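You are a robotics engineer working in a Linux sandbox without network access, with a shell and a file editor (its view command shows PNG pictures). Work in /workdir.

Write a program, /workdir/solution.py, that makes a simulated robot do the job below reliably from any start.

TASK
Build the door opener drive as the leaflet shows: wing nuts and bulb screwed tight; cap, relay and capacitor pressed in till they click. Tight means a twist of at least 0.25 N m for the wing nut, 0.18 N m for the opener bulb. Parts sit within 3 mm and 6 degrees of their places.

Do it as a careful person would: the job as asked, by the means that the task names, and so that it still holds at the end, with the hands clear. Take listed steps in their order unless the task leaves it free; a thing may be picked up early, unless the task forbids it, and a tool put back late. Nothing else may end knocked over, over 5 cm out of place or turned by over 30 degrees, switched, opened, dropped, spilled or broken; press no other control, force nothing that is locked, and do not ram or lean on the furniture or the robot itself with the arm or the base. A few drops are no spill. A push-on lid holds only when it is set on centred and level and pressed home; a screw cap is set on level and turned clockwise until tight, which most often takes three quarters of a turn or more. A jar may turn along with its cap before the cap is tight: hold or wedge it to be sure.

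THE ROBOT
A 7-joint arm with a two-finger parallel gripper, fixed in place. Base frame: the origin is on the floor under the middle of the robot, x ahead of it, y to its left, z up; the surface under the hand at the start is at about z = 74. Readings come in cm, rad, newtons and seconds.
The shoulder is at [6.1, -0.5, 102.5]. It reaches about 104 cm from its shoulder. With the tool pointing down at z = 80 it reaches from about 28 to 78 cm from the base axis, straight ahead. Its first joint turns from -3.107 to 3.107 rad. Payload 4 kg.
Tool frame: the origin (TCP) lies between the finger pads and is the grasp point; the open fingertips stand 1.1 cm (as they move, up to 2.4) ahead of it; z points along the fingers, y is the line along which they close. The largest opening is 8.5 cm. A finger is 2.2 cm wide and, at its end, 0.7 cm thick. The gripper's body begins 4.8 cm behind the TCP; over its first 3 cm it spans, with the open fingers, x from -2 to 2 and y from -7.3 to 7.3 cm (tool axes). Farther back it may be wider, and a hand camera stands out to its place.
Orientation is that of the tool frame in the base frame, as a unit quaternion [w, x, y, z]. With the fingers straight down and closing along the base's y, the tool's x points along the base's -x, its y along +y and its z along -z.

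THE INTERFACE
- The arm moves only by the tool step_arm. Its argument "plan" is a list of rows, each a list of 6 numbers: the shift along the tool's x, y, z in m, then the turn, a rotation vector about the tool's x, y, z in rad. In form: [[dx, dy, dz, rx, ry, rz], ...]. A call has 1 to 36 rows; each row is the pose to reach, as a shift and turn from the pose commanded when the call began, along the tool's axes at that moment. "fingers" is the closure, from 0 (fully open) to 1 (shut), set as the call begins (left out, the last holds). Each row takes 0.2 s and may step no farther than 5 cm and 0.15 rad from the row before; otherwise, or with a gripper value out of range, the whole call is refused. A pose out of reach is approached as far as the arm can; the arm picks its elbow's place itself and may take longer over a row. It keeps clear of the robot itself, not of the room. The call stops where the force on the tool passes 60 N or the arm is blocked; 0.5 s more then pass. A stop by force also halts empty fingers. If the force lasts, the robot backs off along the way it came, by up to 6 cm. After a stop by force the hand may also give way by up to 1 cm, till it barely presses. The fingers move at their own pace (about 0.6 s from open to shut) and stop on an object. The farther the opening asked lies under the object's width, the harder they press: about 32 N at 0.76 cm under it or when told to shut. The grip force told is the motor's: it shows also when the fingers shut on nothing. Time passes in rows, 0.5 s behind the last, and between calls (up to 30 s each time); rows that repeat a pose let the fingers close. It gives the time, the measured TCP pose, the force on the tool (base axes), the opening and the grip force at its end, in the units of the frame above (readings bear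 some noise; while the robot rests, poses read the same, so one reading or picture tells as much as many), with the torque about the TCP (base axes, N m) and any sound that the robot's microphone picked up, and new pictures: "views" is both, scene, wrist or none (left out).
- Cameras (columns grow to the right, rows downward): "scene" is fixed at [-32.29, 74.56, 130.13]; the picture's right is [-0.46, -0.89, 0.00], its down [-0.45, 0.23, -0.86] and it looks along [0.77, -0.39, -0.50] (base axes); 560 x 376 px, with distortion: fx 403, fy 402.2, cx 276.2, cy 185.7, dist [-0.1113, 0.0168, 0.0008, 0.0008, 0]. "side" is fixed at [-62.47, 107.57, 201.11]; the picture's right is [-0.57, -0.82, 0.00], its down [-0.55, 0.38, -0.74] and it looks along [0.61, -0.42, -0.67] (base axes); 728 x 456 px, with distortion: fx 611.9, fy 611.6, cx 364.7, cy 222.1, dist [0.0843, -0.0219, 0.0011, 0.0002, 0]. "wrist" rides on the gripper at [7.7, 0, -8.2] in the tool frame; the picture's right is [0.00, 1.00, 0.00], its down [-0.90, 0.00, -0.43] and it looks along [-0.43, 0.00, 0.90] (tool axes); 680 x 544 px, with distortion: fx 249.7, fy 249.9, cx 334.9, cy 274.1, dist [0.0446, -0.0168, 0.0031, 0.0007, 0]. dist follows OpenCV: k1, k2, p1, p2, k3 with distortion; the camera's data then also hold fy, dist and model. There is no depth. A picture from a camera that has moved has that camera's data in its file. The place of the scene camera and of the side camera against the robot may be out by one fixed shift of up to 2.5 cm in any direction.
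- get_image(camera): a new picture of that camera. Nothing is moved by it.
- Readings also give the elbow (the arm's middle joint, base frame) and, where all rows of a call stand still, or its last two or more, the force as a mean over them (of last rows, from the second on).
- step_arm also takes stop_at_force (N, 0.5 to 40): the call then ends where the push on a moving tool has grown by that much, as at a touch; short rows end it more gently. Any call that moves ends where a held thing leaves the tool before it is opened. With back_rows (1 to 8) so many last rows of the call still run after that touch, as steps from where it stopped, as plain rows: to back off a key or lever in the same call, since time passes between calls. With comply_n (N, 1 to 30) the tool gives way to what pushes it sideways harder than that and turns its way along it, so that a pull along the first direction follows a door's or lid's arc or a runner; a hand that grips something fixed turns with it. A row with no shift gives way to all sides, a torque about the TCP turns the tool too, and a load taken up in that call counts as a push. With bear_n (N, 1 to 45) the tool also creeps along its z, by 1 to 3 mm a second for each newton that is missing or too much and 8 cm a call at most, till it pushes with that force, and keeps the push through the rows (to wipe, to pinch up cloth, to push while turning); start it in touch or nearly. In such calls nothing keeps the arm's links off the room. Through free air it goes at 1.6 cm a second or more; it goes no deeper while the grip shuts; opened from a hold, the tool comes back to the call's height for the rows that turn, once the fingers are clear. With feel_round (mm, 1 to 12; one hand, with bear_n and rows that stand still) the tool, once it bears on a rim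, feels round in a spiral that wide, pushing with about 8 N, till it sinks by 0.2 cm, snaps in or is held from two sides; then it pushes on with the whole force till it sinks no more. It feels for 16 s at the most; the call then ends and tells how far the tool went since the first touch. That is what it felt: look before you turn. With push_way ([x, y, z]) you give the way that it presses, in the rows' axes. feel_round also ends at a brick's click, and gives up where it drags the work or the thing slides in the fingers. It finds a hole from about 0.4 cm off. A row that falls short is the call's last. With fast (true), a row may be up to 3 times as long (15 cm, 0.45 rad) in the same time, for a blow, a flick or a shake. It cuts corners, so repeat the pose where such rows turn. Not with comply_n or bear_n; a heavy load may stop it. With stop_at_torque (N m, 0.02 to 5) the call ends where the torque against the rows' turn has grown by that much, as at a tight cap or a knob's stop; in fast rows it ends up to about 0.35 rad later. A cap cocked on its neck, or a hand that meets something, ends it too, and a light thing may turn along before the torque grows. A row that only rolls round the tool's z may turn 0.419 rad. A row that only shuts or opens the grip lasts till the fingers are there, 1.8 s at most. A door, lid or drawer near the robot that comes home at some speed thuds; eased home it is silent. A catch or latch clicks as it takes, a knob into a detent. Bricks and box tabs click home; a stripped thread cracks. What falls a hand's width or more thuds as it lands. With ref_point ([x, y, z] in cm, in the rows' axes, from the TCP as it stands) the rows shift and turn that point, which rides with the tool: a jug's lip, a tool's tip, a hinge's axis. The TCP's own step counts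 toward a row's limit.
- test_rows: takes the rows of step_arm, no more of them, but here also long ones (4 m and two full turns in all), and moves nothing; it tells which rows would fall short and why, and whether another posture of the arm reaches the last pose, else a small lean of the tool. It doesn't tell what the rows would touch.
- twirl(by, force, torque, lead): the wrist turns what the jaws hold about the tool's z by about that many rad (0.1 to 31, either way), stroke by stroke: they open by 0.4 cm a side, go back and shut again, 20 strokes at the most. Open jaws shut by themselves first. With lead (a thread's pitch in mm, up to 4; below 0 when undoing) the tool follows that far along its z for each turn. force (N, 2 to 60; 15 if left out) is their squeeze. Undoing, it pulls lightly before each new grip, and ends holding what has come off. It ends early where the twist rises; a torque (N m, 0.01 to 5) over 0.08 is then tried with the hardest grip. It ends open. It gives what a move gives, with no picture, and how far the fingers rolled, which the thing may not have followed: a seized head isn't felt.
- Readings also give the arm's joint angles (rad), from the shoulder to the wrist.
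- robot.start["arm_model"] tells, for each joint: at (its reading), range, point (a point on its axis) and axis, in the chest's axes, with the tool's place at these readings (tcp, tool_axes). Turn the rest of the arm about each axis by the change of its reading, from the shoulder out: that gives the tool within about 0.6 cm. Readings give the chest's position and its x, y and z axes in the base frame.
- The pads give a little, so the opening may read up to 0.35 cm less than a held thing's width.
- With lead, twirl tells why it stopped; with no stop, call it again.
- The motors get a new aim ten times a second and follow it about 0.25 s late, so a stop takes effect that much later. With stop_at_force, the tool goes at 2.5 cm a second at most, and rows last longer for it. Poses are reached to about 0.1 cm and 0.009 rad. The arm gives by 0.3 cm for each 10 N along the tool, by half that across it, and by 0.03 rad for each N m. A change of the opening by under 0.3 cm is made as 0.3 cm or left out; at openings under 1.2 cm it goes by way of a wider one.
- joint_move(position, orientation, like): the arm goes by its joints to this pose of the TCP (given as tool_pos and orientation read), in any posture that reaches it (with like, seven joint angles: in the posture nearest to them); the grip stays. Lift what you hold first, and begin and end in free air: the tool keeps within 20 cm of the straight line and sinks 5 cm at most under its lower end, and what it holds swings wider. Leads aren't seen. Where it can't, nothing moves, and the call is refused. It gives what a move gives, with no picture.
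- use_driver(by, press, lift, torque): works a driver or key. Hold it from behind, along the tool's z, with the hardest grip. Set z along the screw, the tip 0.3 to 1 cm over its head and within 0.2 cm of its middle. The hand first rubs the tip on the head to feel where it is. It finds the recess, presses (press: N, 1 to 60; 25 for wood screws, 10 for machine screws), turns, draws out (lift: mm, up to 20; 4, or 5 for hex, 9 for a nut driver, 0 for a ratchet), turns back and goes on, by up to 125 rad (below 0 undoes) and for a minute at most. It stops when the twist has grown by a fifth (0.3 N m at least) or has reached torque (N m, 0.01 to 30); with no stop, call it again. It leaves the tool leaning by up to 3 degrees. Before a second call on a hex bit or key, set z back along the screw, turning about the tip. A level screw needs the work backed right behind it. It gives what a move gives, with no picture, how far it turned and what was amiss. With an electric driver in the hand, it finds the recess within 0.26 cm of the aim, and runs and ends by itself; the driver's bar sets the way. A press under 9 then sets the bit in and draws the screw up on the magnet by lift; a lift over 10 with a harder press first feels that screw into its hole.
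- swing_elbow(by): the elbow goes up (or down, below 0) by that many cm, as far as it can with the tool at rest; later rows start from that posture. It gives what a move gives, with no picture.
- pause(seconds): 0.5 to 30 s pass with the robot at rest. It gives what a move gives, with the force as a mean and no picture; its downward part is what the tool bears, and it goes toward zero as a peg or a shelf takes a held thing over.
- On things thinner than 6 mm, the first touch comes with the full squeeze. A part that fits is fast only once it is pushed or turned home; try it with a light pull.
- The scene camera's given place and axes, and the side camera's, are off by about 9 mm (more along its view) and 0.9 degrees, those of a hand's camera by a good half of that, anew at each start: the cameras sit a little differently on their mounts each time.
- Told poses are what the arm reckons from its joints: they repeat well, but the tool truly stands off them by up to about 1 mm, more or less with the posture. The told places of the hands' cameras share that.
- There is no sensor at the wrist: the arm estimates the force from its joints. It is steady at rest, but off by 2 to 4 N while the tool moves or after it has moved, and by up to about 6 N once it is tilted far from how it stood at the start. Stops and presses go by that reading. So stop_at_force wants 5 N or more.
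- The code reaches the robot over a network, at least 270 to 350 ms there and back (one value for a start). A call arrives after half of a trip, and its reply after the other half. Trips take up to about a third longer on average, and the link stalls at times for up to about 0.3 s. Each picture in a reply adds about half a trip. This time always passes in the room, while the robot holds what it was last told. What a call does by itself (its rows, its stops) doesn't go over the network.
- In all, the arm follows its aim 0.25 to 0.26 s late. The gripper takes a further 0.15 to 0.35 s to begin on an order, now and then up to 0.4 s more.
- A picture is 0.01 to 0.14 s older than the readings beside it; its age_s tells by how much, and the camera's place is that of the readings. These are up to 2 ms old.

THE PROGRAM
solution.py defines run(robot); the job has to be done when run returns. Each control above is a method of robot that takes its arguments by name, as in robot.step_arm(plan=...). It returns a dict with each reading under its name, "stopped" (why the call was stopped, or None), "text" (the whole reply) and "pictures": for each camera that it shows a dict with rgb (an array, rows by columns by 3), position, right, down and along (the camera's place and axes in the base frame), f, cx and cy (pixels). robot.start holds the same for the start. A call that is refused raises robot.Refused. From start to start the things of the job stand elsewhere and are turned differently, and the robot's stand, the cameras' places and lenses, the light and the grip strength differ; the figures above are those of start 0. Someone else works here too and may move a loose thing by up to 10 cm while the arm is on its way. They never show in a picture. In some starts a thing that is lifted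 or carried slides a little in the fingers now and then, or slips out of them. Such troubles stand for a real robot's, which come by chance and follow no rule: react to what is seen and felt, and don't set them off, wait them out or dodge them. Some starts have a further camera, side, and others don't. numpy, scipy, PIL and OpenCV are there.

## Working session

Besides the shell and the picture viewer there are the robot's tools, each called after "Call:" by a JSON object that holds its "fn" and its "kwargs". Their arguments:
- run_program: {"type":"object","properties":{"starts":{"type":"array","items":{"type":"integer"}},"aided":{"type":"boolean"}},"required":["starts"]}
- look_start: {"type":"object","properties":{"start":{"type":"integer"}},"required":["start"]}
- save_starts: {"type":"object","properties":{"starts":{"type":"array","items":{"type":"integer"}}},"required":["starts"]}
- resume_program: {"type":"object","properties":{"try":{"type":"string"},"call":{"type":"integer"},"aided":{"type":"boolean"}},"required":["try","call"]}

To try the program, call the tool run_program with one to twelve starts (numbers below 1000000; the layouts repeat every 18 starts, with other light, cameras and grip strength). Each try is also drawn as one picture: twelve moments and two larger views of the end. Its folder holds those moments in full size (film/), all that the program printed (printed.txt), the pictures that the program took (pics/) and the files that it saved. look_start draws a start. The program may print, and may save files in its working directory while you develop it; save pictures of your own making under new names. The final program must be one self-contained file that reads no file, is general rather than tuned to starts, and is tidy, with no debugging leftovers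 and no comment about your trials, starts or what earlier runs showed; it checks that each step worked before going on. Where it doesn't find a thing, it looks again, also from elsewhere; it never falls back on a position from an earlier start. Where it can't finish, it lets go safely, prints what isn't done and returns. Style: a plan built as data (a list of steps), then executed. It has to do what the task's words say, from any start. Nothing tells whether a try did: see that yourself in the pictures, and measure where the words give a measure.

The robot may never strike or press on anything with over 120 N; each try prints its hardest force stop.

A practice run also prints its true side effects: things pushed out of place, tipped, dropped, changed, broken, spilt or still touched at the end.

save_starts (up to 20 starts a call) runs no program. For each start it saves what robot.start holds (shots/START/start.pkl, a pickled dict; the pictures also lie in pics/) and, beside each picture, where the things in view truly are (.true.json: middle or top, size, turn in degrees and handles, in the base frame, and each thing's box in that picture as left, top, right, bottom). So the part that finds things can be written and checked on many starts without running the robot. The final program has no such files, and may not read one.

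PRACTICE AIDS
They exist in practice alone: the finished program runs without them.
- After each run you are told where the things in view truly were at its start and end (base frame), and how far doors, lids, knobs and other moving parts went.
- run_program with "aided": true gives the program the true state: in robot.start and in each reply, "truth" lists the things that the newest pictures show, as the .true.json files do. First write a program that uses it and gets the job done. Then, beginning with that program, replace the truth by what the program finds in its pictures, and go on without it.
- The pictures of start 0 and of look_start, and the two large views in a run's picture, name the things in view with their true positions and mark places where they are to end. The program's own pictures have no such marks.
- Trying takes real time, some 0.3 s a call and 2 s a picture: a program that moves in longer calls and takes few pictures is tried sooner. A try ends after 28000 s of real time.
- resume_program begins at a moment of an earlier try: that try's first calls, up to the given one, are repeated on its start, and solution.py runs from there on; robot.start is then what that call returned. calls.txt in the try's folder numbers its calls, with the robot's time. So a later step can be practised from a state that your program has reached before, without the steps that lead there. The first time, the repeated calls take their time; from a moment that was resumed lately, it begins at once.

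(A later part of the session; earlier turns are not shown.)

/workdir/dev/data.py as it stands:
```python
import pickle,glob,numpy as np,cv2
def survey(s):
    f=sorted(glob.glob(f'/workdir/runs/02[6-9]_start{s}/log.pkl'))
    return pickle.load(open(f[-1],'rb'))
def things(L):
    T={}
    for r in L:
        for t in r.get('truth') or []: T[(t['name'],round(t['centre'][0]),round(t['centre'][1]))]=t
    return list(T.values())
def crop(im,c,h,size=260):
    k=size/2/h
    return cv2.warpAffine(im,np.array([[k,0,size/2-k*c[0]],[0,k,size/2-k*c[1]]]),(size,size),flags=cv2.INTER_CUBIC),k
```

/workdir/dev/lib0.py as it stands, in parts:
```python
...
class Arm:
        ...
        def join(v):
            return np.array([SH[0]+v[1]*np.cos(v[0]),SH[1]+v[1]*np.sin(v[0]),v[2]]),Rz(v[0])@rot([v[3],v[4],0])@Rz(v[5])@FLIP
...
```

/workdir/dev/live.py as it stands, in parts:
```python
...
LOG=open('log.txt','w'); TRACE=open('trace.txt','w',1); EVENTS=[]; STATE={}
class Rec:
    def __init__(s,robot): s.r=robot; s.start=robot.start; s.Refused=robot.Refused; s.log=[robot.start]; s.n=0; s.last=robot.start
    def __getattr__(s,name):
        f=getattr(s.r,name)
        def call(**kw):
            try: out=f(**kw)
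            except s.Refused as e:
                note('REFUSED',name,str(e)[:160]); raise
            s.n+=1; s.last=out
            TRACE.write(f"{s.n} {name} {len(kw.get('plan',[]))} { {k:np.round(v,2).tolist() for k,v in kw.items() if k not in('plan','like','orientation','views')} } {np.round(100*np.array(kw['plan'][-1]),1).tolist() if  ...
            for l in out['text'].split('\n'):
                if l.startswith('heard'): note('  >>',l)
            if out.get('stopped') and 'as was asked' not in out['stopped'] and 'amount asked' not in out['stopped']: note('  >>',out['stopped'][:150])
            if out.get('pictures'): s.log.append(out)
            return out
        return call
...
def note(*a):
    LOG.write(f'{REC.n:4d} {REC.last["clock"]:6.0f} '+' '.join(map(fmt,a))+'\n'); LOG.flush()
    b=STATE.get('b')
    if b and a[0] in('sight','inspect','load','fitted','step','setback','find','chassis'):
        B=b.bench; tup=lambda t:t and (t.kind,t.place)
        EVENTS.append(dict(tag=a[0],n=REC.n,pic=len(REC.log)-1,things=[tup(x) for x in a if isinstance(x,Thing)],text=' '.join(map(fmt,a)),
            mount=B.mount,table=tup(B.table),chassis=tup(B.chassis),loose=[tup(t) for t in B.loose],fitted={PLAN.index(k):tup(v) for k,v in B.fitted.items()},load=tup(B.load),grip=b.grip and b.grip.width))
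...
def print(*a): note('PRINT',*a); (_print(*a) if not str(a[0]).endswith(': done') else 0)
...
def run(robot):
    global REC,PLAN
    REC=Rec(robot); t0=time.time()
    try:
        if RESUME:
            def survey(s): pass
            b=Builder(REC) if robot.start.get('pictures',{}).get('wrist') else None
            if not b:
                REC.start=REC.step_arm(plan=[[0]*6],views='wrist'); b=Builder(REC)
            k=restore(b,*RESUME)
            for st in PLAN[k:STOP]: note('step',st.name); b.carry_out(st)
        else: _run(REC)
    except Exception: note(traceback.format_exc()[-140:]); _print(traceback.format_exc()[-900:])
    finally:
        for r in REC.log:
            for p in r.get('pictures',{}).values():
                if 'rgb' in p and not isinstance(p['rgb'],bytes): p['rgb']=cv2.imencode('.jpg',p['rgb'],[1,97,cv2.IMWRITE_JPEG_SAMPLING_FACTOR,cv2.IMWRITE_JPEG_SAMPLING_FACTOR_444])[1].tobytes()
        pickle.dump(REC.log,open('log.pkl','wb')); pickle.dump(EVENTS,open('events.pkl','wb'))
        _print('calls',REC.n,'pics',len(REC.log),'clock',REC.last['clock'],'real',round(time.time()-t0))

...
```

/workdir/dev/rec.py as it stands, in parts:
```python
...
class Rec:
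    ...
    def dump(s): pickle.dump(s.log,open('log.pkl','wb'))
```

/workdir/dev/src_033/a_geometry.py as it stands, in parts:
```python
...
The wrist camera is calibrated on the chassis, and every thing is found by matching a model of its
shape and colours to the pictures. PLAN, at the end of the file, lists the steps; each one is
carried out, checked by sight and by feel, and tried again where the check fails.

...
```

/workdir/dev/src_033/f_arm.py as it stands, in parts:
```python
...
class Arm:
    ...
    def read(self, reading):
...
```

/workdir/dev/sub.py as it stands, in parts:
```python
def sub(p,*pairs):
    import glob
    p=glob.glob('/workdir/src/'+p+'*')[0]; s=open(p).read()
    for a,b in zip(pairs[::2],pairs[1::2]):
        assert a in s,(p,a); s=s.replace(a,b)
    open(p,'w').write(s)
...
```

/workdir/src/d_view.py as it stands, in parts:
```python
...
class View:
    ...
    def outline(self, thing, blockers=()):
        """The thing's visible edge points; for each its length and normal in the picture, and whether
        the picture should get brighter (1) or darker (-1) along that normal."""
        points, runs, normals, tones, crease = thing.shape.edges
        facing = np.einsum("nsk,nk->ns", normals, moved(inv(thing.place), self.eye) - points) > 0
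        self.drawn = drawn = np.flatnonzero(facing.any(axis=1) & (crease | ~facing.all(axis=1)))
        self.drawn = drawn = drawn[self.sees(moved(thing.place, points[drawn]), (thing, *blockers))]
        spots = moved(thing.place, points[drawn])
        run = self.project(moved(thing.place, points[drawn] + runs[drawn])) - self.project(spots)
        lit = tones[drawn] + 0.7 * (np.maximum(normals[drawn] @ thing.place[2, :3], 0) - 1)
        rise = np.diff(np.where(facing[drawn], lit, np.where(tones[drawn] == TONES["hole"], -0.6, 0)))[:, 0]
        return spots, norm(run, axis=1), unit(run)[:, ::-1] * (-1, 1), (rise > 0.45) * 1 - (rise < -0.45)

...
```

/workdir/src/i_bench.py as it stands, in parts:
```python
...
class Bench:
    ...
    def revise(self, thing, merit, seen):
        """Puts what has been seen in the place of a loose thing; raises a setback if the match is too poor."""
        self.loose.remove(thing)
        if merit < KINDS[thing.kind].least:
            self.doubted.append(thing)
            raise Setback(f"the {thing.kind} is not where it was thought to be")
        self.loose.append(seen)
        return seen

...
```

```bash
cd /workdir; cat src/l_builder.py
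```

```text
# ---------------------------------------------------------------------------------------- building

TOUCH = 8  # N; a rise in force that tells of contact
STUCK = 0.4  # how far short of its seat a part has to stop to count as stuck
TIGHT_TWIST = 0.62  # N m; well over what is asked, since the joints' friction is felt too
PRYING_TWIST = 0.3  # enough where the part is seen to pry the shut jaws apart, which takes more than that
ATTEMPTS = 9


class Builder:
    """Carries out the steps of the plan."""

    def __init__(self, robot):
        self.arm = Arm(robot)
        self.bench = Bench(self.arm)
        self.grip = None  # by which the load is held
        self.last_seen = None  # where the part in work was last known to be
        self.shunned = []  # grasps that have failed in this step
        self.turns = 0.0  # that the part in work has been screwed in by

    # Getting a part into the fingers.

    def seat(self, step, obstacles):
        return Site(step.kind, self.bench.seat(step), obstacles,
                    step.lean + 40 * obstacles.leeway, step.entry - step.set_down + 2.5, step.screwed)

    def plan(self, part, step, fussy, near=None):
        """The next carry for a part; the hand may brush against other things where there is no other way."""
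        for leeway in (0.0, 0.25, 0.5):
            obstacles = self.bench.obstacles(part, leeway)
            source = Site(part.kind, part.place, obstacles, near=near, shunned=self.shunned)
            carry = plan_transfer(part, source, self.seat(step, obstacles), self.bench.table, fussy)
            if carry:
                return carry
        raise Setback(f"there is no way to grasp the {part.kind}")

    def close_on(self, stance, grip):
        """Goes to a thing from the waiting pose and grips it."""
        arm = self.arm
        arm.line(stance.tool, 0.5, stop_at_force=TOUCH + 2)
        if distance(arm.tool, stance.tool) > 0.35:
            raise Setback("the fingers met something on their way")
        arm.jaws(0)
        note("width", arm.opening, grip.width, distance(arm.tool, stance.tool))
        if abs(arm.opening - grip.width) > 0.35:
            raise Setback(f"the fingers closed to {arm.opening:.2f} cm instead of {grip.width:.2f} cm")
        self.grip = grip

    def hover(self, stance):
        self.arm.jaws(stance.opening)
        self.shunned.append(stance.tool)
        self.bench.travel(hover_over(stance.tool), stance.joints)
        self.shunned.pop()

    def take(self, part, step, fussy):
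        """Picks a part up; returns the carry that the grasp was chosen for."""
        arm, bench = self.arm, self.bench
        self.last_seen = part.middle
        if tilt_of(part.place) > 0.7 and not part.inspected:
            part = bench.inspect(part)
        carry = self.plan(part, step, fussy)
        for _ in range(3):
            self.hover(carry.pick)
            part = bench.sight(part, bench.look())
            carry = self.plan(part, step, fussy, arm.joints)
            if abs(carry.pick.joints - arm.joints).max() < 0.7 and distance(hover_over(carry.pick.tool), arm.tool) < 3:
                break
        note("carry", carry)
        self.hover(carry.pick)
        bench.loose.remove(part)
        try:
            self.close_on(carry.pick, carry.grip)
        except Setback:
            self.shunned.append(carry.pick.tool)
            bench.doubted.append(part)
            raise
        bench.load = Thing(part.kind, inv(arm.tool) @ carry.pick.place)
        arm.line(within_reach(shift(z=6) @ arm.tool, 72), 1.2)
        self.check_hold()
        return carry

    def check_hold(self):
        if self.arm.opening < max(self.grip.width - 0.6, 0.2):
            raise Setback(f"the {self.bench.load.kind} has slipped out of the fingers")

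    def let_go(self, opening, way_out):
        """Opens the fingers and draws the hand away; returns the thing as it was left."""
        thing, self.bench.load = self.bench.held()[0], None
        self.last_seen = thing.middle
        self.arm.jaws(opening)
        self.arm.line(way_out, 1.2)
        return thing

    def put_down(self, stance):
        """Sets the load down on the table; returns it."""
        self.bench.travel(within_reach(shift(z=4) @ stance.tool, 72), stance.joints)
        self.check_hold()
        self.arm.line(stance.tool, 0.25, stop_at_force=TOUCH)
        thing = self.let_go(stance.opening, hover_over(self.arm.tool))
        self.bench.loose.append(Thing(thing.kind, settled(thing.kind, shift(z=-LET_FALL) @ stance.place)))
        return self.bench.loose[-1]

    def set_aside(self):
        """Puts the load down wherever there is room for it."""
        bench, obstacles = self.bench, self.bench.obstacles()
        for place in itertools.chain(*resting_places(bench.held()[0], bench.table, obstacles)):
            site = Site(bench.load.kind, shift(z=LET_FALL) @ place, obstacles, 62)
            stance = site.stance(self.grip, inv(bench.load.place))
            if stance:
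                return self.put_down(stance)
        raise Setback(f"there is no place to put the {bench.load.kind} down")

    def fetch(self, step):
        """Gets the step's part into the fingers the way that it is fitted, if need be by way of the table."""
        bench = self.bench
        parts = [thing for thing in bench.loose if thing.kind == step.kind]
        if len(parts) < sum(other.kind == step.kind and other not in bench.fitted for other in PLAN):
            with suppress(*[Setback] if parts else []):
                parts = [bench.find_again(step.kind, self.last_seen)]
        part = min(parts, key=lambda thing: norm(thing.middle - SHOULDER))
        for carries in range(5):
            carry = self.take(part, step, fussy=not carries)
            if carry.to_seat:
                return
            part = self.put_down(carry.put)
        raise Setback(f"the {step.kind} cannot be brought into the right grasp")

    # Setting it in.

    def aim(self, step):
        """Brings the load over its seat and measures both; returns the hand's stance at the seat."""
        bench = self.bench
        for _ in range(3):
            stances = (self.seat(step, bench.obstacles(leeway=leeway)).stance(self.grip, inv(bench.load.place))
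                       for leeway in (0.05, 0.25, 0.5))
            stance = next(filter(None, stances), None)
            if not stance:
                self.set_aside()
                raise Setback(f"the {step.kind} cannot be set in as it was held")
            above = shift(z=step.entry - step.set_down + 1.8) @ stance.tool
            bench.travel(above, stance.joints)
            self.check_hold()
            view = bench.look()
            if not bench.sight_load(view):
                self.set_aside()
                raise Setback(f"the {step.kind} is not where it should be in the fingers")
            bench.sight_chassis(view)
            place = spun_like(bench.seat(step), stance.place, step.folds)
            stance = replace(stance, place=place, tool=place @ inv(bench.load.place))
            if norm((stance.tool - above)[:2, 3]) < 0.5:
                break
        return stance

    def lower(self, tool, height, force=TOUCH):
        """Goes down under a pose till it meets something or is just past a height; returns how far short it is."""
        self.arm.line(shift(z=height - 0.3 - tool[2, 3]) @ tool, 0.2, stop_at_force=force)
        note("lowered", self.arm.tool[2, 3] - height, self.arm.stopped, self.arm.reading["contact_force"], self.arm.clicked)
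        return self.arm.tool[2, 3] - height

    def set_in(self, step):
        """Lowers the load into its seat, feeling for the way where it gets stuck; returns the opening to let go with."""
        arm = self.arm
        stance = self.aim(step)
        depth, height = step.entry - step.set_down, stance.tool[2, 3]
        above = shift(z=depth + 0.6) @ stance.tool
        arm.line(above, 0.7)
        arm.clicked, self.turns = False, 0.0
        short = self.lower(above, height)
        for twist in (0, 0.2, -0.2, 0.45) if step.kind in KEYED else (0, 0):
            if short > STUCK and twist:
                axis = stance.place @ about_z(twist) @ inv(stance.place)
                anew = shift(z=short - depth) @ axis @ above
                arm.line(anew, 0.4)
                short = self.lower(anew, height)
            if short > STUCK:
                arm.rows([arm.tool] * 4, bear_n=10, feel_round=4, push_way=(-arm.tool[2, :3]).tolist())
                note("felt", arm.tool[2, 3] - height, (arm.tool - above)[:2, 3], arm.stopped)
                if norm((arm.tool - above)[:2, 3]) > 0.8:
                    break
                short = self.lower(arm.tool, height)
        if short > STUCK:
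            arm.line(shift(z=above[2, 3] + 1.2 - arm.tool[2, 3]) @ arm.tool, 0.7)
            raise Setback(f"the {step.kind} does not go into its seat")
        return stance.opening

    def leave(self, step, opening):
        """Lets go of a part in its seat, rises, and checks it by sight."""
        place = inv(self.bench.chassis.place) @ self.let_go(opening, shift(z=HOVER) @ self.arm.tool).place
        height = max(step.set_down - self.turns * step.fastening.pitch, step.home) if step.screwed else step.home
        self.bench.fitted[step] = Thing(step.kind, spun_like(shift(*step.spot, height), place))
        self.bench.sight_fitted(step)

    # Fastening it.

    def stand_over(self, step, grip, grasp):
        """Brings the upright hand over a part in its seat; returns the stance at it."""
        bench = self.bench
        place = bench.chassis.place @ bench.fitted[step].place
        site = Site(step.kind, place, bench.obstacles(step, 0.1), 3, HOVER, grip.sides == 24, self.arm.joints)
        stance = site.stance(grip, grasp)
        if not stance:
            raise Setback(f"there is no room for the hand at the {step.name}")
        self.arm.jaws(stance.opening if grip.width else 0)
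        bench.travel(shift(z=4) @ stance.tool, stance.joints)
        return stance

    def press(self, step):
        """Pushes a part in with the shut fingertips till it clicks."""
        top = SHAPES[step.kind].box[0, 1, 2]
        stance = self.stand_over(step, Grip(0, top, 0), shift(z=top + fingertip(0)) @ about_y(pi))
        self.arm.line(shift(z=1.5) @ stance.tool, 1)
        self.lower(stance.tool, stance.tool[2, 3] - 1.0, 32)
        self.arm.line(shift(z=HOVER) @ stance.tool, 1.2)
        self.arm.jaws(4)
        self.bench.sight_fitted(step)
        if not self.arm.clicked:
            raise Setback(f"the {step.name} has not clicked")

    def regrip(self, step):
        """Grips a part in its seat from straight above."""
        grip = KINDS[step.kind].grips[0]
        stance = self.stand_over(step, grip, shift(z=grip.height - grip.depth + fingertip(grip.width)) @ about_y(pi))
        self.close_on(stance, grip)
        self.bench.load = Thing(step.kind, inv(self.arm.tool) @ stance.place)

    def twist(self):
        """The torque that the hand feels against turning clockwise."""
        return self.arm.reading["torque"][2]

    def screw(self, step):
        """Turns the part in the fingers clockwise, half a turn at a time, till it is tight."""
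        arm, thread, idle, most = self.arm, step.fastening, [], self.turns + step.fastening.most_turns
        while self.turns < most:
            if arm.joints[6] < -1.5:
                arm.jaws(thread.opening)
                arm.roll(-pi)
                arm.jaws(0)
                self.check_hold()
            angle, width = min(pi, arm.joints[6] + 2.85), arm.opening
            idle.append(self.twist())
            stopped = arm.roll(angle, thread.pitch * angle / 2 / pi, stop_at_torque=0.45)
            self.turns += angle / 2 / pi
            note("stroke", angle, idle[-1], self.twist(), arm.stopped, arm.opening, arm.reading["contact_force"], arm.tool[2, 3], self.turns)
            for _ in range(16 * bool(stopped)):
                arm.roll(0.03)
                note("snug", self.twist() - np.median(idle), arm.opening)
                twist, pried = self.twist() - np.median(idle), arm.opening - width > 0.12
                if twist > (PRYING_TWIST if pried else TIGHT_TWIST):
                    if self.turns < thread.least_turns:
                        raise Setback(f"the {step.name} jams before it is home")
                    return
        raise Setback(f"the {step.name} does not get tight")

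    def fit(self, step):
        """Takes the step's part from where it is now to where it is to end up."""
        arm, bench = self.arm, self.bench
        if step not in bench.fitted:
            if not bench.load:
                self.fetch(step)
            opening = self.set_in(step)
            if isinstance(step.fastening, Press) and not arm.clicked:
                self.lower(arm.tool, arm.tool[2, 3] - 0.8, step.fastening.held)
            if not step.screwed or tilt_of(arm.tool) < pi - 0.1:
                self.leave(step, opening)
        if step.screwed:
            if not bench.load:
                self.regrip(step)
            try:
                self.screw(step)
            finally:
                self.leave(step, step.fastening.opening)
        elif step.fastening and not arm.clicked:
            self.press(step)

    def recover(self):
        """Frees the hand after a setback; a part that is still in the fingers stays there."""
        arm, bench = self.arm, self.bench
        if bench.load:
            self.last_seen = bench.held()[0].middle
            with suppress(Setback):
                arm.jaws(0)
                return self.check_hold()
        bench.load = None
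        arm.jaws(max(arm.opening + 1.2, 3))
        if bench.obstacles().slack(arm.tool, arm.opening) < 2:
            arm.line(hover_over(arm.tool), 1.2)

    def insist(self, name, action):
        """Calls an action with the number of the attempt till it works out, recovering after each setback."""
        for attempt in range(ATTEMPTS):
            try:
                return action(attempt)
            except Setback as setback:
                print(f"{name}: {setback}")
                note("setback", attempt)
                with suppress(Setback):
                    self.recover()
        raise Setback(f"the {name} has failed {ATTEMPTS} times")

    def survey(self):
        self.insist("survey", lambda attempt: self.bench.survey(higher=1.5 * (attempt % 3)))

    def carry_out(self, step):
        self.shunned, self.last_seen = [], self.bench.seat(step)[:3, 3]
        self.insist(step.name, lambda _: self.fit(step))

    def withdraw(self):
        """Puts down what the hand may still hold, and takes the hand up clear of everything."""
        arm = self.arm
        with suppress(Setback):
            if self.bench.load:
                self.set_aside()
        with suppress(Setback):
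            if self.bench.load:
                arm.line(shift(z=TABLE_HEIGHT - arm.tool[2, 3]) @ arm.tool, 0.4, stop_at_force=TOUCH)
                self.let_go(arm.opening + 1.2, hover_over(arm.tool))
            arm.line(within_reach(shift(z=max(TABLE_HEIGHT + 28 - arm.tool[2, 3], 0)) @ arm.tool), 2)


def run(robot):
    builder, steps_left = Builder(robot), list(PLAN)
    try:
        builder.survey()
        while steps_left:
            note("step", steps_left[0].name)
            builder.carry_out(steps_left[0])
            print(f"{steps_left.pop(0).name}: done")
    except Setback as setback:
        print(f"Stopped, since {setback}. Not done: {', '.join(step.name for step in steps_left)}.")
    builder.withdraw()
```

```bash
cd /workdir; cat dev/sub.py; cat dev/env.py; cat dev/brief.sh; cat dev/stat.py; cat dev/drops.py; awk 'length>120 {print FILENAME": "FNR": "length}' src/*.py; python -c "import pyflakes" ; python --version; du -sh runs; df -h /workdir | tail -1
```

```text
def sub(p,*pairs):
    import glob
    p=glob.glob('/workdir/src/'+p+'*')[0]; s=open(p).read()
    for a,b in zip(pairs[::2],pairs[1::2]):
        assert a in s,(p,a); s=s.replace(a,b)
    open(p,'w').write(s)
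def between_(p,a,b,new):
    import glob
    p=glob.glob('/workdir/src/'+p+'*')[0]; s=open(p).read(); i=s.index(a); j=s.index(b,i) if b else len(s)
    open(p,'w').write(s[:i]+new+s[j:])
import sys,glob,time,pickle
sys.path.insert(0,'/workdir/dev')
from data import *
from mont import mont,load
note=lambda *a:0
for f in sorted(glob.glob('/workdir/src/*.py')): exec(compile(open(f).read(),f,'exec'))
np.set_printoptions(precision=3,suppress=True,linewidth=170)
def tool_of(r):
    w,x,y,z=r['orientation']; return pose(r['tool_pos'],Rotation.from_quat([x,y,z,w]).as_rotvec())
def mkview(r,mount=np.eye(4)):
    v=View(r['pictures']['wrist'],mount,Thing(hand_outline(round(min(r['width'],8.5),1)),tool_of(r))); v.rgb=r['pictures']['wrist']['rgb']; v.reading=r
    return v
def draw(v,things,size=300,margin=1.3,blockers=(),focus=None,dots=True):
    things=things if isinstance(things,(list,tuple)) else [things]
    f=things[0]; uv=v.project(moved(f.place,f.shape.vertices) if focus is None else focus); c=(uv.max(0)+uv.min(0))/2; h=(uv.max(0)-uv.min(0)).max()/2*margin+3
    im,k=crop(np.clip(v.image,0,255).astype(np.uint8) if not hasattr(v,'rgb') else v.rgb,c,h,size)
    im=np.clip(255*(im/255.)**0.75,0,255).astype(np.uint8)
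    for t in things if dots else []:
        for q in (v.project(v.outline(t,blockers)[0])-c)*k+size/2: cv2.circle(im,tuple(np.round(q*16).astype(int).tolist()),20,(0,255,0) if t.kind!='board' else (255,0,255),-1,cv2.LINE_AA,4)
    return im
def show(ims,cols,labels=None): mont(ims,cols,'/workdir/pics/a.png',labels)
STARTS=[s for s in range(18) if glob.glob(f'/workdir/runs/02[6-9]_start{s}/log.pkl')]
def true_chassis(s):
    T=things(survey(s)); c=[t for t in T if 'chassis' in t['name']]
    if c: return pose((*c[0]['centre'][:2],74),(0,0,radians(c[0]['yaw'])))
SIFT=pickle.load(open('/workdir/dev/sift.pkl','rb'))
def ref_mount(s): return pose(SIFT[s][:3],SIFT[s][3:6])
def ortho(V,T,x,y,z,res=0.02,weight=None):
    X,Y=np.meshgrid(np.arange(x[0],x[1],res),np.arange(y[1],y[0],-res)); P=moved(T,np.dstack([X,Y,0*X+z]))
    return [View.sample(v.rgb.astype(np.float32),v.project(P)) for v in V]
def grid(im,x,y,res=0.02,step=1):
    im=np.clip(im,0,255).astype(np.uint8).copy()
    for a in np.arange(np.ceil(x[0]/step)*step,x[1],step):
        u=int(round((a-x[0])/res)); im[::4,min(u,im.shape[1]-1)]=(0,255,0); cv2.putText(im,f'{a:g}',(u+2,im.shape[0]-4),0,0.4,(0,255,255),1)
    for a in np.arange(np.ceil(y[0]/step)*step,y[1],step):
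        u=int(round((y[1]-a)/res)); im[min(u,im.shape[0]-1),::4]=(0,255,0); cv2.putText(im,f'{a:g}',(2,u-2),0,0.4,(0,255,255),1)
    return im
def fit_params(kind,build,p0,cases,spread=(1,1,0.02,0.002,0.002,0.2),reaches=(3,2.5,2,1.5,1.5),prior=0.3,blockers=None):
    """cases: list of [thing, views]; p0: dict. fits shape params and each case's pose"""
    names=list(p0); p=np.array([p0[n] for n in names],float); pi0=p.copy(); spread=np.array(spread,float)
    mk=lambda p:build(type('P',(),dict(zip(names,p))))
    for reach in reaches:
        S=SHAPES[kind]=mk(p); J=[]
        for i in range(len(p)):
            for h in (1e-5,-1e-5):
                q=p.copy(); q[i]+=h; e=mk(q).edges[0]
                if e.shape==S.edges[0].shape and abs(e-S.edges[0]).max()<1e-2: break
            J.append((e-S.edges[0])/h)
        J=np.array(J); H=np.eye(len(p))/prior**2; g=-(p-pi0)/prior**2; res=[]
        for case in cases:
            bl=case[2] if len(case)>2 else ()
            case[0]=refine(case[0],case[1],spread,reaches=(reach,),blockers=bl); t=case[0]; A=[];B=[];O=[];W=[]
            for v in case[1]:
                pts,pulls,o,w=edge_equations(v,t,bl,reach)
                if not len(pts): continue
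                A.append(np.einsum('pnk,nk->np',J[:,v.drawn],pulls@t.place[:3,:3])); B.append(twist_columns(shift(*t.middle),pts,pulls)*spread); O.append(o); W.append(w/(1+(o/(reach/2))**2)/0.36)
            A,B,O,W=map(np.concatenate,(A,B,O,W)); res.append(np.average(abs(O),weights=W))
            Hb=np.linalg.inv(B.T*W@B+np.eye(6)); AB=A.T*W@B
            H+=A.T*W@A-AB@Hb@AB.T; g+=A.T*W@O-AB@Hb@(B.T*W@O)
        p=p+np.linalg.solve(H,g)
    SHAPES[kind]=mk(p); print(kind,'res',np.mean(res).round(3),', '.join(f'{n}={x:.2f}' for n,x in zip(names,p)))
    return dict(zip(names,p))
CAL=pickle.load(open('/workdir/dev/cal.pkl','rb'))
def setup(s):
    L=survey(s); return L,Thing('chassis',CAL[s][0]),[mkview(r,CAL[s][1]) for r in L[1:]]
KIND={'flanged bearing':'bearing','drive shaft':'shaft','nylon gear':'gear','shaft spacer':'spacer','bearing bridge':'bridge','chain sprocket':'sprocket','control board':'board','wing nut':'nut','shaft cap':'cap','motor capacitor':'capacitor','motor relay':'relay','opener bulb':'bulb'}
def upright_cases(kind,starts,n=3,extra=True):
    out=[]
    for s in starts:
        L,ch,V=setup(s)
        if s==5 and extra: V=V+[mkview(r,CAL[5][1]) for r in load(4)[17:]]
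        for t in things(L):
            if KIND.get(t['name'])==kind:
                th=Thing(kind,pose((*t['centre'][:2],ch.place[2,3]+{'shaft':0.5,'bridge':0.9}.get(kind,0)),(0,0,radians(t['yaw']))))
                W=[v for v in V if v.sees(moved(th.place,th.shape.vertices[::5])).all()]; W.sort(key=lambda v:norm(v.eye-th.middle))
                out.append([th,W[:n]])
    return out
def tint(V,ch):
    P=moved(ch.place,[(x,y,0) for x in np.arange(-48,48,2.) for y in np.arange(-20,22,2.) if abs(x)>19 or abs(y)>12])
    for v in V:
        Q=P[v.sees(P)]; v.colours-=np.median(v.sample(v.colours,v.project(Q)[None])[0],axis=0)
def run_data(run):
    d=glob.glob(f'/workdir/runs/{run}')[0]; L=pickle.load(open(d+'/log.pkl','rb')); E=pickle.load(open(d+'/events.pkl','rb'))
    for r in L:
        for p in r.get('pictures',{}).values():
            if isinstance(p['rgb'],bytes): p['rgb']=cv2.imdecode(np.frombuffer(p['rgb'],np.uint8),1)
    return L,E
def bench_at(L,e):
    B=Bench.__new__(Bench); th=lambda t:t and Thing(*t); B.arm=Arm.__new__(Arm); B.arm.clicked=False; B.arm.read(L[e['pic']])
    B.mount=e['mount']; B.table=th(e['table']); B.chassis=th(e['chassis']); B.loose=[th(t) for t in e['loose']]; B.fitted={PLAN[k]:th(v) for k,v in e['fitted'].items()}; B.load=th(e['load'])
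    v=mkview(L[e['pic']],B.mount); B.balance(v); return B,v,[Thing(*t) for t in e['things']]
#!/bin/bash
# compact view of a run's log
grep -v -e " snug" -e " stroke" -e " sighted" -e ": done" -e " find " /workdir/runs/$1/log.txt | sed 's/\[ */[/g; s/  */ /g; s/^ //' | cut -c1-${2:-170}
import sys,glob,re,numpy as np,collections
D=collections.defaultdict(list)
for f in [g for a in sys.argv[1:] for g in glob.glob(f'/workdir/runs/{a}*/log.txt')]:
    step=None
    for l in open(f):
        w=l.split()
        if len(w)<4: continue
        if w[2]=='step': step=' '.join(w[3:]); first=True
        m=re.search(r'(-?\d\.\d+) <.*tilt([\d.]+).*err\[([^\]]*)\] t(\d+)',l)
        if m and w[2] in('sight','load','fitted') and step:
            e=np.array(m[3].split(),float); D[step.replace('left ','').replace('right ',''),w[2]].append((float(m[1]),np.hypot(*e[:2]),abs(e[2]),abs(float(m[2])-float(m[4]))))
        if w[2]=='lowered' and first: D[step.replace('left ','').replace('right ',''),'low'].append((float(w[3]),)); first=False
for s in dict.fromkeys(k[0] for k in D):
    t=f'{s:14s}'
    for k in('sight','load','fitted'):
        a=np.array(D.get((s,k),[[np.nan]*4])); t+=f' {k[0]} {a[:,0].min():.2f}/{np.median(a[:,0]):.2f} e{a[:,1].max():.2f} {a[:,2].max():.2f} t{a[:,3].max():.0f} |'
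    a=np.array(D.get((s,'low'),[[np.nan]]))[:,0]; print(t,f'low {np.median(a):.2f} stuck',a[a>0.4])
import sys,glob,re
for f in [g for a in sys.argv[1:] for g in sorted(glob.glob(f'/workdir/runs/{a}*/log.txt'))]:
    cur=None
    for l in open(f):
        l=re.sub(r'\s+',' ',l.replace('[ ','[')).strip(); w=l.split()
        if len(w)<3: continue
        if w[2]=='step':
            if cur: print(*cur)
            cur=[f.split('/')[3][4:].replace('start','s'),w[-1]]; dropped=False
        if not cur: continue
        if w[2]=='DROP': dropped=True; cur.append('DROP')
        if w[2]=='PRINT': cur.append('!'+{'thought':'gone','no way':'nograsp','cannot be f':'lost','closed':'width','slipped':'slip','test drop':'','not go into':'stuck','clicked':'noclick','should be':'unseen','in its seat':'absent','met':'met'}.get(next((k for k in('thought','no way','cannot be f','closed','slipped','met','test drop','not go into','clicked','should be','in its seat') if k in l),''),'?'))
        if dropped and w[2] in('find','sight','inspect'):
            m=re.search(r'tilt([\d.]+).*err\[([^\]]*)\] t(\d+)',l); p=re.search(r'pic(\d+)',l)
            e=m and max(abs(float(x)) for x in m[2].split())
            cur.append(f"{w[2][0]}{w[4]}"+(f"({float(m[1]):.0f}/{m[3]} e{e:.1f})" if m and(e>0.3 or abs(float(m[1])-int(m[3]))>4 or int(m[3])>4) else '')+(f"p{p[1]}" if p and (float(w[4])<.55 or (e or 0)>.3) else ''))
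        if w[2] in('RECOVERED','FAILED'): cur.append(w[2][:3]+('' if 'False' not in l else '(unseen)'))
    if cur: print(*cur)
src/c_shape.py: 182: 124
src/c_shape.py: 186: 121
src/c_shape.py: 189: 123
src/c_shape.py: 210: 125
src/c_shape.py: 215: 125
src/c_shape.py: 216: 137
src/cc_kinds.py: 63: 125
src/cc_kinds.py: 65: 123
src/cc_kinds.py: 66: 123
src/d_view.py: 188: 121
src/e_search.py: 61: 123
src/e_search.py: 111: 121
src/e_search.py: 144: 122
src/e_search.py: 192: 121
src/e_search.py: 198: 123
src/e_search.py: 214: 131
src/e_search.py: 226: 127
src/g_room.py: 57: 130
src/h_grasp.py: 33: 122
src/h_grasp.py: 46: 121
src/h_grasp.py: 132: 124
src/h_grasp.py: 190: 128
src/i_bench.py: 7: 129
src/i_bench.py: 46: 124
src/i_bench.py: 97: 124
src/i_bench.py: 117: 123
src/i_bench.py: 142: 124
src/i_bench.py: 179: 121
src/i_bench.py: 272: 141
src/i_bench.py: 305: 154
src/l_builder.py: 159: 124
src/l_builder.py: 163: 121
src/l_builder.py: 245: 141
Python 3.13.15
4.1G	runs
/dev/vda        252G  5.6G   76G   7% /Traceback (most recent call last):
  File "<string>", line 1, in <module>
    import pyflakes
ModuleNotFoundError: No module named 'pyflakes'
```

```bash
cd /workdir; cat > dev/build.py <<'EOF'
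"""build /workdir/final.py from src (notes stripped); with 'install' also copy to solution.py"""
import glob,re,ast,sys,collections,shutil
text=''.join(open(f).read() for f in sorted(glob.glob('/workdir/src/*.py')))
text=''.join(l for l in text.splitlines(True) if not l.lstrip().startswith('note('))
open('/workdir/final.py','w').write(text)
tree=ast.parse(text)
words=collections.Counter(re.findall(r'[A-Za-z_]\w*',re.sub(r'#.*','',text)))
defined=set()
for n in ast.walk(tree):
    if isinstance(n,(ast.FunctionDef,ast.ClassDef)): defined.add(n.name)
    if isinstance(n,ast.Name) and isinstance(n.ctx,ast.Store): defined.add(n.id)
    if isinstance(n,ast.Attribute) and isinstance(n.ctx,ast.Store): defined.add(n.attr)
    if isinstance(n,ast.alias): defined.add(n.asname or n.name)
    if isinstance(n,ast.arg): defined.add(n.arg)
print('used once:',sorted(d for d in defined if words[d]<2))
for f in ast.walk(tree):
    if isinstance(f,ast.FunctionDef):
        st={n.id for n in ast.walk(f) if isinstance(n,ast.Name) and isinstance(n.ctx,ast.Store)}|{a.arg for a in f.args.args}
        ld={n.id for n in ast.walk(f) if isinstance(n,ast.Name) and isinstance(n.ctx,ast.Load)}
        if st-ld-{'_','self'}: print('unused in',f.name,st-ld-{'_','self'})
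print('lines',text.count('\n'),'long:',[(i+1,len(l)) for i,l in enumerate(text.splitlines()) if len(l)>120])
assert 'note(' not in text and 'truth' not in text
if 'install' in sys.argv: shutil.copy('/workdir/final.py','/workdir/solution.py')
EOF
cat > /tmp/e.py <<'EOF'
exec(open('/workdir/dev/sub.py').read())
sub('a_', 'PLAN, at the end of the file, lists the steps; each one is\ncarried out, checked by sight and by feel, and tried again where the check fails.',
 'PLAN lists the steps; each one is carried out, checked by sight\nand by feel, and tried again where the check fails.')
sub('d_', 'self.drawn = drawn =','drawn =')
sub('i_', 'self.doubted.append(thing)','self.doubted.append(replace(thing, views=()))')
sub('l_', 'bench.doubted.append(part)','bench.doubted.append(replace(part, views=()))')
s=open('/workdir/dev/live.py').read()
s=s.replace("""            if out.get('pictures'): s.log.append(out)""","""            if out.get('pictures'): s.log.append(packed(out))""")
s=s.replace("class Rec:","""def packed(r):
    return dict(r,pictures={k:dict(p,rgb=cv2.imencode('.jpg',p['rgb'],[1,97,cv2.IMWRITE_JPEG_SAMPLING_FACTOR,cv2.IMWRITE_JPEG_SAMPLING_FACTOR_444])[1].tobytes()) for k,p in r.get('pictures',{}).items()})
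class Rec:""")
s=s.replace("s.log=[robot.start]","s.log=[packed(robot.start)]")
i=s.index("        for r in REC.log:"); j=s.index("        pickle.dump(REC.log")
s=s[:i]+s[j:]
s=s.replace("'real',round(time.time()-t0))","'real',round(time.time()-t0),'MB',__import__('resource').getrusage(0).ru_maxrss//1024)")
open('/workdir/dev/live.py','w').write(s)
EOF
python /tmp/e.py; python dev/build.py
cat > solution.py <<'EOF'
RESUME=None; STOP=None
exec(open('/workdir/dev/live.py').read())
EOF
```

```text
used once: []
lines 1983 long: [(400, 124), (404, 121), (407, 123), (428, 125), (433, 125), (434, 137), (509, 125), (511, 123), (512, 123), (712, 121), (792, 123), (842, 121), (875, 122), (923, 121), (929, 123), (945, 131), (957, 127), (1095, 130), (1138, 122), (1151, 121), (1237, 124), (1295, 128), (1308, 129), (1347, 124), (1398, 124), (1418, 123), (1442, 124), (1477, 121), (1819, 121)]
```

Call:
{"fn": "run_program", "kwargs": {"starts": [29,30,31,33], "aided": true}}

```text
start 29: the program ran to its end; ended at 1443 s after 593 calls; force stops 0; side effects: none; picture: runs/035_start29/film.png
truly, at the start (base frame, cm): flanged bearing middle [10.2, 41.9, 75.0], turned 28.0 degrees; flanged bearing middle [18.4, 72.4, 75.0], turned -76.0 degrees; drive shaft middle [34.3, 62.6, 80.4], turned -45.0 degrees; nylon gear middle [18.4, 51.8, 75.6], turned -8.0 degrees; shaft spacer middle [26.5, 32.3, 74.6], turned 143.0 degrees; bearing bridge middle [20.8, 66.8, 75.3], turned 45.0 degrees; chain sprocket middle [59.3, 5.9, 74.8], turned 66.0 degrees; control board middle [68.4, 15.1, 74.8], turned -60.0 degrees; wing nut middle [61.4, 21.2, 75.0], turned -124.0 degrees; wing nut middle [45.5, 12.6, 75.0], turned 122.0 degrees; shaft cap middle [68.1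, -0.6, 74.8], turned -9.0 degrees; motor capacitor middle [55.3, 13.1, 75.7], turned 39.0 degrees; motor relay middle [87.2, 26.4, 75.5], turned -127.0 degrees; opener bulb middle [73.8, 27.2, 75.9], turned 108.0 degrees
truly, at the end (base frame, cm): flanged bearing middle [42.2, 37.3, 75.8], turned -75.0 degrees; flanged bearing middle [42.2, 37.3, 82.4], turned -120.0 degrees; drive shaft middle [42.2, 37.3, 80.4], turned -36.0 degrees; nylon gear middle [42.2, 37.3, 78.5], turned 144.0 degrees; shaft spacer middle [42.2, 37.3, 80.7], turned -26.0 degrees; bearing bridge middle [42.2, 37.3, 82.2], turned 135.0 degrees; chain sprocket middle [42.2, 37.3, 84.3], turned 144.0 degrees; control board middle [49.2, 42.1, 77.9], turned -46.0 degrees; wing nut middle [46.3, 33.2, 83.6], turned 131.0 degrees; wing nut middle [38.1, 41.4, 83.6], turned -20.0 degrees; shaft cap middle [42.2, 37.3, 86.0], turned 111.0 degrees; motor capacitor middle [48.9, 25.7, 77.5], turned -88.0 degrees; motor relay middle [31.8, 42.0, 76.5], turned -45.0 degrees; opener bulb middle [56.0, 32.3, 79.4], turned -131.0 degrees; opener chassis middle [44.5, 37.5, 78.6], turned -45.0 degrees; leaflet middle [66.5, 57.6, 87.3], turned -44.0 degrees
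sprocket: the part has slipped out of the fingers
board: the part has slipped out of the fingers
relay: the part has slipped out of the fingers
calls 593 pics 100 clock 1442.4 real 647 MB 326

start 30: the program ran to its end; ended at 2121 s after 733 calls; force stops 0; side effects: none; picture: runs/035_start30/film.png
truly, at the start (base frame, cm): flanged bearing middle [39.4, 60.8, 75.0], turned -174.0 degrees; flanged bearing middle [24.0, 57.3, 75.0], turned -178.0 degrees; drive shaft middle [30.7, 59.1, 80.4], turned -45.0 degrees; nylon gear middle [28.4, 23.3, 75.6], turned -85.0 degrees; shaft spacer middle [5.2, 47.9, 74.6], turned -64.0 degrees; bearing bridge middle [17.3, 63.3, 75.3], turned 45.0 degrees; chain sprocket middle [53.4, 46.3, 74.8], turned -171.0 degrees; control board middle [61.8, 28.2, 74.9], turned 46.0 degrees; wing nut middle [58.1, 12.0, 75.0], turned 135.0 degrees; wing nut middle [68.4, 6.5, 75.0], turned -48.0 degrees; shaft cap middle [81.9, 1.1, 74.8], turned -69.0 degrees; motor capacitor middle [79.4, 15.0, 75.7], turned -6.0 degrees; motor relay middle [43.4, 7.9, 75.5], turned -10.0 degrees; opener bulb middle [53.8, 2.7, 75.9], turned 48.0 degrees; opener chassis middle [41.0, 34.0, 78.6], turned -45.0 degrees
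truly, at the end (base frame, cm): flanged bearing middle [34.3, 30.7, 75.7], turned 116.0 degrees; flanged bearing middle [38.7, 33.8, 75.8], turned -171.0 degrees; drive shaft middle [38.8, 33.8, 80.4], turned 75.0 degrees; nylon gear middle [38.8, 33.8, 78.5], turned -45.0 degrees; shaft spacer middle [38.8, 33.8, 80.7], turned 69.0 degrees; bearing bridge middle [38.6, 33.8, 82.2], turned 135.0 degrees; chain sprocket middle [53.4, 46.3, 74.8], turned -171.0 degrees; control board middle [61.8, 28.2, 74.9], turned 46.0 degrees; wing nut middle [34.6, 37.8, 83.6], turned -52.0 degrees; wing nut middle [42.8, 29.6, 83.6], turned 42.0 degrees; shaft cap middle [81.9, 1.1, 74.8], turned -69.0 degrees; motor capacitor middle [79.4, 15.0, 75.7], turned -6.0 degrees; motor relay middle [43.4, 7.9, 75.5], turned -10.0 degrees; opener bulb middle [53.8, 2.7, 75.9], turned 48.0 degrees; opener chassis middle [41.0, 33.9, 78.6], turned -45.0 degrees
lower bearing: the part has slipped out of the fingers
right wing nut: the part has slipped out of the fingers
upper bearing: the part has slipped out of the fingers
upper bearing: the fingers met something on their way
upper bearing: the fingers met something on their way
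upper bearing: the fingers met something on their way
upper bearing: the fingers met something on their way
upper bearing: the fingers met something on their way
upper bearing: the bearing cannot be found
upper bearing: the bearing cannot be found
upper bearing: the bearing cannot be found
Stopped, since the upper bearing has failed 9 times. Not done: upper bearing, sprocket, cap, board, bulb, capacitor, relay.
calls 732 pics 171 clock 2120.6 real 2716 MB 528

start 31: the program ran to its end; ended at 1132 s after 480 calls; force stops 0; side effects: none; picture: runs/035_start31/film.png
truly, at the start (base frame, cm): flanged bearing middle [27.0, 78.1, 75.0], turned 62.0 degrees; flanged bearing middle [17.5, 34.2, 75.0], turned -172.0 degrees; drive shaft middle [23.7, 66.1, 80.4], turned -45.0 degrees; nylon gear middle [-0.3, 46.0, 75.6], turned 111.0 degrees; shaft spacer middle [11.4, 42.1, 74.6], turned -90.0 degrees; bearing bridge middle [10.2, 70.4, 75.3], turned 45.0 degrees; chain sprocket middle [54.3, 15.7, 74.8], turned -53.0 degrees; control board middle [70.6, 7.1, 74.8], turned -32.0 degrees; wing nut middle [63.3, 18.6, 75.0], turned -54.0 degrees; wing nut middle [48.3, 12.1, 75.0], turned 164.0 degrees; shaft cap middle [22.0, 30.0, 74.8], turned -105.0 degrees; motor capacitor middle [53.2, 6.3, 75.7], turned -138.0 degrees; motor relay middle [48.7, 1.3, 75.5], turned -52.0 degrees; opener bulb middle [67.7, 29.9, 75.9], turned 8.0 degrees
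truly, at the end (base frame, cm): flanged bearing middle [31.6, 40.9, 82.4], turned 21.0 degrees; flanged bearing middle [31.6, 40.9, 75.8], turned 56.0 degrees; drive shaft middle [31.6, 40.8, 80.4], turned -108.0 degrees; nylon gear middle [31.6, 40.9, 78.5], turned 133.0 degrees; shaft spacer middle [31.6, 40.9, 80.7], turned 35.0 degrees; bearing bridge middle [31.6, 40.8, 82.2], turned -45.0 degrees; chain sprocket middle [31.6, 40.9, 84.3], turned 131.0 degrees; control board middle [38.6, 45.7, 77.9], turned -45.0 degrees; wing nut middle [35.7, 36.7, 83.6], turned 58.0 degrees; wing nut middle [27.5, 44.9, 83.6], turned -12.0 degrees; shaft cap middle [31.6, 40.8, 86.0], turned 159.0 degrees; motor capacitor middle [38.3, 29.3, 77.5], turned -31.0 degrees; motor relay middle [21.2, 45.6, 76.5], turned -45.0 degrees; opener bulb middle [45.5, 35.9, 79.4], turned 94.0 degrees; opener chassis middle [33.9, 41.0, 78.6], turned -45.0 degrees; leaflet middle [58.2, 62.6, 87.3], turned -54.0 degrees
upper bearing: the fingers closed to 0.00 cm instead of 2.72 cm
calls 474 pics 77 clock 1131.8 real 536 MB 326

start 33: the program ran to its end; ended at 1193 s after 492 calls; force stops 0; side effects: none; picture: runs/035_start33/film.png
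truly, at the start (base frame, cm): flanged bearing middle [25.8, 35.6, 75.0], turned -32.0 degrees; flanged bearing middle [12.8, 49.5, 75.0], turned -82.0 degrees; drive shaft middle [27.2, 69.7, 80.4], turned -45.0 degrees; nylon gear middle [10.3, 58.2, 75.6], turned -8.0 degrees; shaft spacer middle [3.2, 63.9, 74.6], turned 151.0 degrees; bearing bridge middle [13.8, 73.9, 75.3], turned 45.0 degrees; chain sprocket middle [59.7, 42.8, 74.8], turned -29.0 degrees; control board middle [73.3, 27.2, 75.1], turned 31.0 degrees; wing nut middle [39.8, 22.5, 75.0], turned 75.0 degrees; wing nut middle [46.3, 23.9, 75.0], turned -42.0 degrees; shaft cap middle [60.3, 7.1, 74.8], turned 179.0 degrees; motor capacitor middle [58.8, 15.3, 75.7], turned 138.0 degrees; motor relay middle [40.7, 15.5, 75.5], turned -30.0 degrees; opener bulb middle [41.6, 60.5, 75.9], turned 97.0 degrees; opener chassis middle [37.5, 44.6, 78.6], turned -45.0 degrees
truly, at the end (base frame, cm): flanged bearing middle [35.1, 44.4, 75.8], turned 165.0 degrees; flanged bearing middle [35.2, 44.4, 82.4], turned 163.0 degrees; drive shaft middle [35.2, 44.4, 80.4], turned -27.0 degrees; nylon gear middle [35.2, 44.4, 78.5], turned -88.0 degrees; shaft spacer middle [35.2, 44.4, 80.7], turned 79.0 degrees; bearing bridge middle [35.2, 44.4, 82.2], turned -45.0 degrees; chain sprocket middle [35.3, 44.5, 84.3], turned 28.0 degrees; control board middle [42.1, 49.3, 77.9], turned -45.0 degrees; wing nut middle [31.0, 48.5, 83.6], turned -17.0 degrees; wing nut middle [39.2, 40.3, 83.6], turned 149.0 degrees; shaft cap middle [35.2, 44.5, 86.0], turned -8.0 degrees; motor capacitor middle [41.9, 32.8, 77.5], turned 0.0 degrees; motor relay middle [24.7, 49.1, 76.5], turned -45.0 degrees; opener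 bulb middle [49.0, 39.4, 79.4], turned -114.0 degrees; opener chassis middle [37.5, 44.6, 78.6], turned -45.0 degrees
spacer: the fingers closed to 0.00 cm instead of 2.20 cm
calls 487 pics 77 clock 1192.9 real 576 MB 327
```

```bash
cd /workdir; dev/brief.sh 035_start30 200 | sed -n '/step upper/,$p' | head -90; cat /tmp/v.py
```

```text
329 888 step upper bearing
333 898 sight bearing 0.85 <[39.45 60.74 75.03] tilt0.0 yaw-10 err[0.05 -0.06 0.03] t0 y-174.0> pic54
333 898 carry w2.72 0>0 c0.6 open4.7/4.7 seat=True
337 906 width 2.74 2.72 0.05
340 913 >> heard: thud
340 913 >> stopped in row 1: the held thing left the tool; the commanded pose is now the measured one
340 913 PRINT upper bearing: the part has slipped out of the fingers
340 913 setback 0
361 957 inspect bearing 0.75 <[34.28 30.58 75.65] tilt72.0 yaw78 err[-0.02 -0.12 -0.05] t71 y118.0> pic60 [0.75 0.46 0.75 0.54 0.46 0.71]
365 1001 sight bearing 0.78 <[34.23 30.53 75.65] tilt72.0 yaw79 err[-0.07 -0.17 -0.05] t71 y118.0> pic61
365 1001 carry w2.72 30>60 c8.6 open3.4/4.7 seat=False
368 1037 PRINT upper bearing: the fingers met something on their way
368 1037 setback 1
389 1080 inspect bearing 0.75 <[34.28 30.59 75.65] tilt72.0 yaw78 err[-0.02 -0.11 -0.05] t71 y118.0> pic67 [0.75 0.46 0.75 0.53 0.44 0.72]
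394 1121 sight bearing 0.77 <[34.26 30.55 75.65] tilt72.0 yaw79 err[-0.04 -0.15 -0.05] t71 y118.0> pic68
394 1121 carry w2.72 30>60 c11.6 open3.4/4.7 seat=False
397 1157 PRINT upper bearing: the fingers met something on their way
397 1157 setback 2
417 1197 inspect bearing 0.75 <[34.28 30.6 75.65] tilt72.0 yaw78 err[-0.02 -0.1 -0.05] t71 y118.0> pic74 [0.75 0.46 0.75 0.54 0.45 0.71]
422 1239 sight bearing 0.80 <[34.23 30.55 75.65] tilt72.0 yaw79 err[-0.07 -0.15 -0.05] t71 y118.0> pic75
422 1239 carry w2.72 30>60 c14.6 open3.4/4.7 seat=False
425 1275 PRINT upper bearing: the fingers met something on their way
425 1275 setback 3
446 1317 inspect bearing 0.75 <[34.3 30.62 75.65] tilt72.0 yaw78 err[0. -0.08 -0.05] t71 y118.0> pic81 [0.75 0.45 0.74 0.53 0.44 0.71]
451 1358 sight bearing 0.78 <[34.23 30.54 75.65] tilt72.0 yaw78 err[-0.07 -0.16 -0.05] t71 y118.0> pic82
451 1358 carry w2.72 30>60 c17.7 open3.4/4.7 seat=False
454 1393 PRINT upper bearing: the fingers met something on their way
454 1393 setback 4
474 1435 inspect bearing 0.75 <[34.28 30.62 75.65] tilt72.0 yaw78 err[-0.02 -0.08 -0.05] t71 y116.0> pic88 [0.75 0.46 0.75 0.51 0.44 0.71]
479 1476 sight bearing 0.77 <[34.23 30.58 75.65] tilt72.0 yaw79 err[-0.07 -0.12 -0.05] t71 y116.0> pic89
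479 1476 carry w2.72 30>60 c20.6 open3.4/4.7 seat=False
482 1512 PRINT upper bearing: the fingers met something on their way
482 1512 setback 5
503 1554 inspect bearing 0.44 <[34.53 30.79 75.43] tilt0.0 yaw9 err[0.23 0.09 -0.27] t71 y116.0> pic95 [0.75 0.44 0.75 0.54 0.43 0.72]
530 1618 inspect bearing 0.46 <[34.56 30.7 75.43] tilt0.0 yaw-5 err[0.26 0. -0.27] t71 y116.0> pic104 [0.76 0.46 0.76 0.54 0.46 0.72]
567 1709 inspect bearing 0.46 <[34.54 30.69 75.43] tilt0.0 yaw9 err[0.24 -0.01 -0.27] t71 y116.0> pic116 [0.76 0.46 0.76 0.53 0.43 0.72]
567 1709 PRINT upper bearing: the bearing cannot be found
567 1709 setback 6
586 1751 inspect bearing 0.46 <[34.56 30.73 75.43] tilt0.0 yaw-5 err[0.26 0.03 -0.27] t71 y116.0> pic122 [0.75 0.46 0.75 0.53 0.44 0.71]
613 1816 inspect bearing 0.48 <[34.55 30.68 75.43] tilt0.0 yaw-4 err[0.25 -0.02 -0.27] t71 y116.0> pic131 [0.76 0.48 0.76 0.54 0.45 0.71]
649 1914 inspect bearing 0.45 <[34.56 30.64 75.43] tilt0.0 yaw3 err[0.26 -0.06 -0.27] t71 y116.0> pic143 [0.75 0.45 0.75 0.54 0.45 0.71]
649 1914 PRINT upper bearing: the bearing cannot be found
649 1914 setback 7
668 1956 inspect bearing 0.48 <[34.56 30.72 75.43] tilt0.0 yaw7 err[0.26 0.02 -0.27] t71 y116.0> pic149 [0.74 0.48 0.74 0.54 0.44 0.69]
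694 2018 inspect bearing 0.47 <[34.56 30.69 75.43] tilt0.0 yaw-0 err[0.26 -0.01 -0.27] t71 y116.0> pic158 [0.75 0.47 0.75 0.53 0.46 0.71]
730 2115 inspect bearing 0.47 <[34.59 30.7 75.43] tilt0.0 yaw5 err[0.29 -0. -0.27] t71 y116.0> pic170 [0.75 0.47 0.75 0.55 0.45 0.7 ]
730 2115 PRINT upper bearing: the bearing cannot be found
730 2115 setback 8
731 2118 PRINT Stopped, since the upper bearing has failed 9 times. Not done: upper bearing, sprocket, cap, board, bulb, capacitor, relay.
exec(open('/workdir/dev/env.py').read())
ims=[];lab=[]; size=int(sys.argv[1]); margin=float(sys.argv[2]); cols=int(sys.argv[3])
for arg in sys.argv[4:]:
    run,pics=arg.split(':'); L,E=run_data(run)
    for p in map(int,pics.split(',')):
        es=[e for e in E if e['pic']==p and e['things'] and e['tag'] in('sight','load','fitted','find')]
        if not es: ims.append(cv2.resize(L[p]['pictures']['wrist']['rgb'][:,68:612],(size,size),interpolation=cv2.INTER_AREA)); lab.append(p); continue
        B,v,T=bench_at(L,es[-1]); ims.append(draw(v,T[0],size,margin)); lab.append(p)
show(ims,cols,lab)
```

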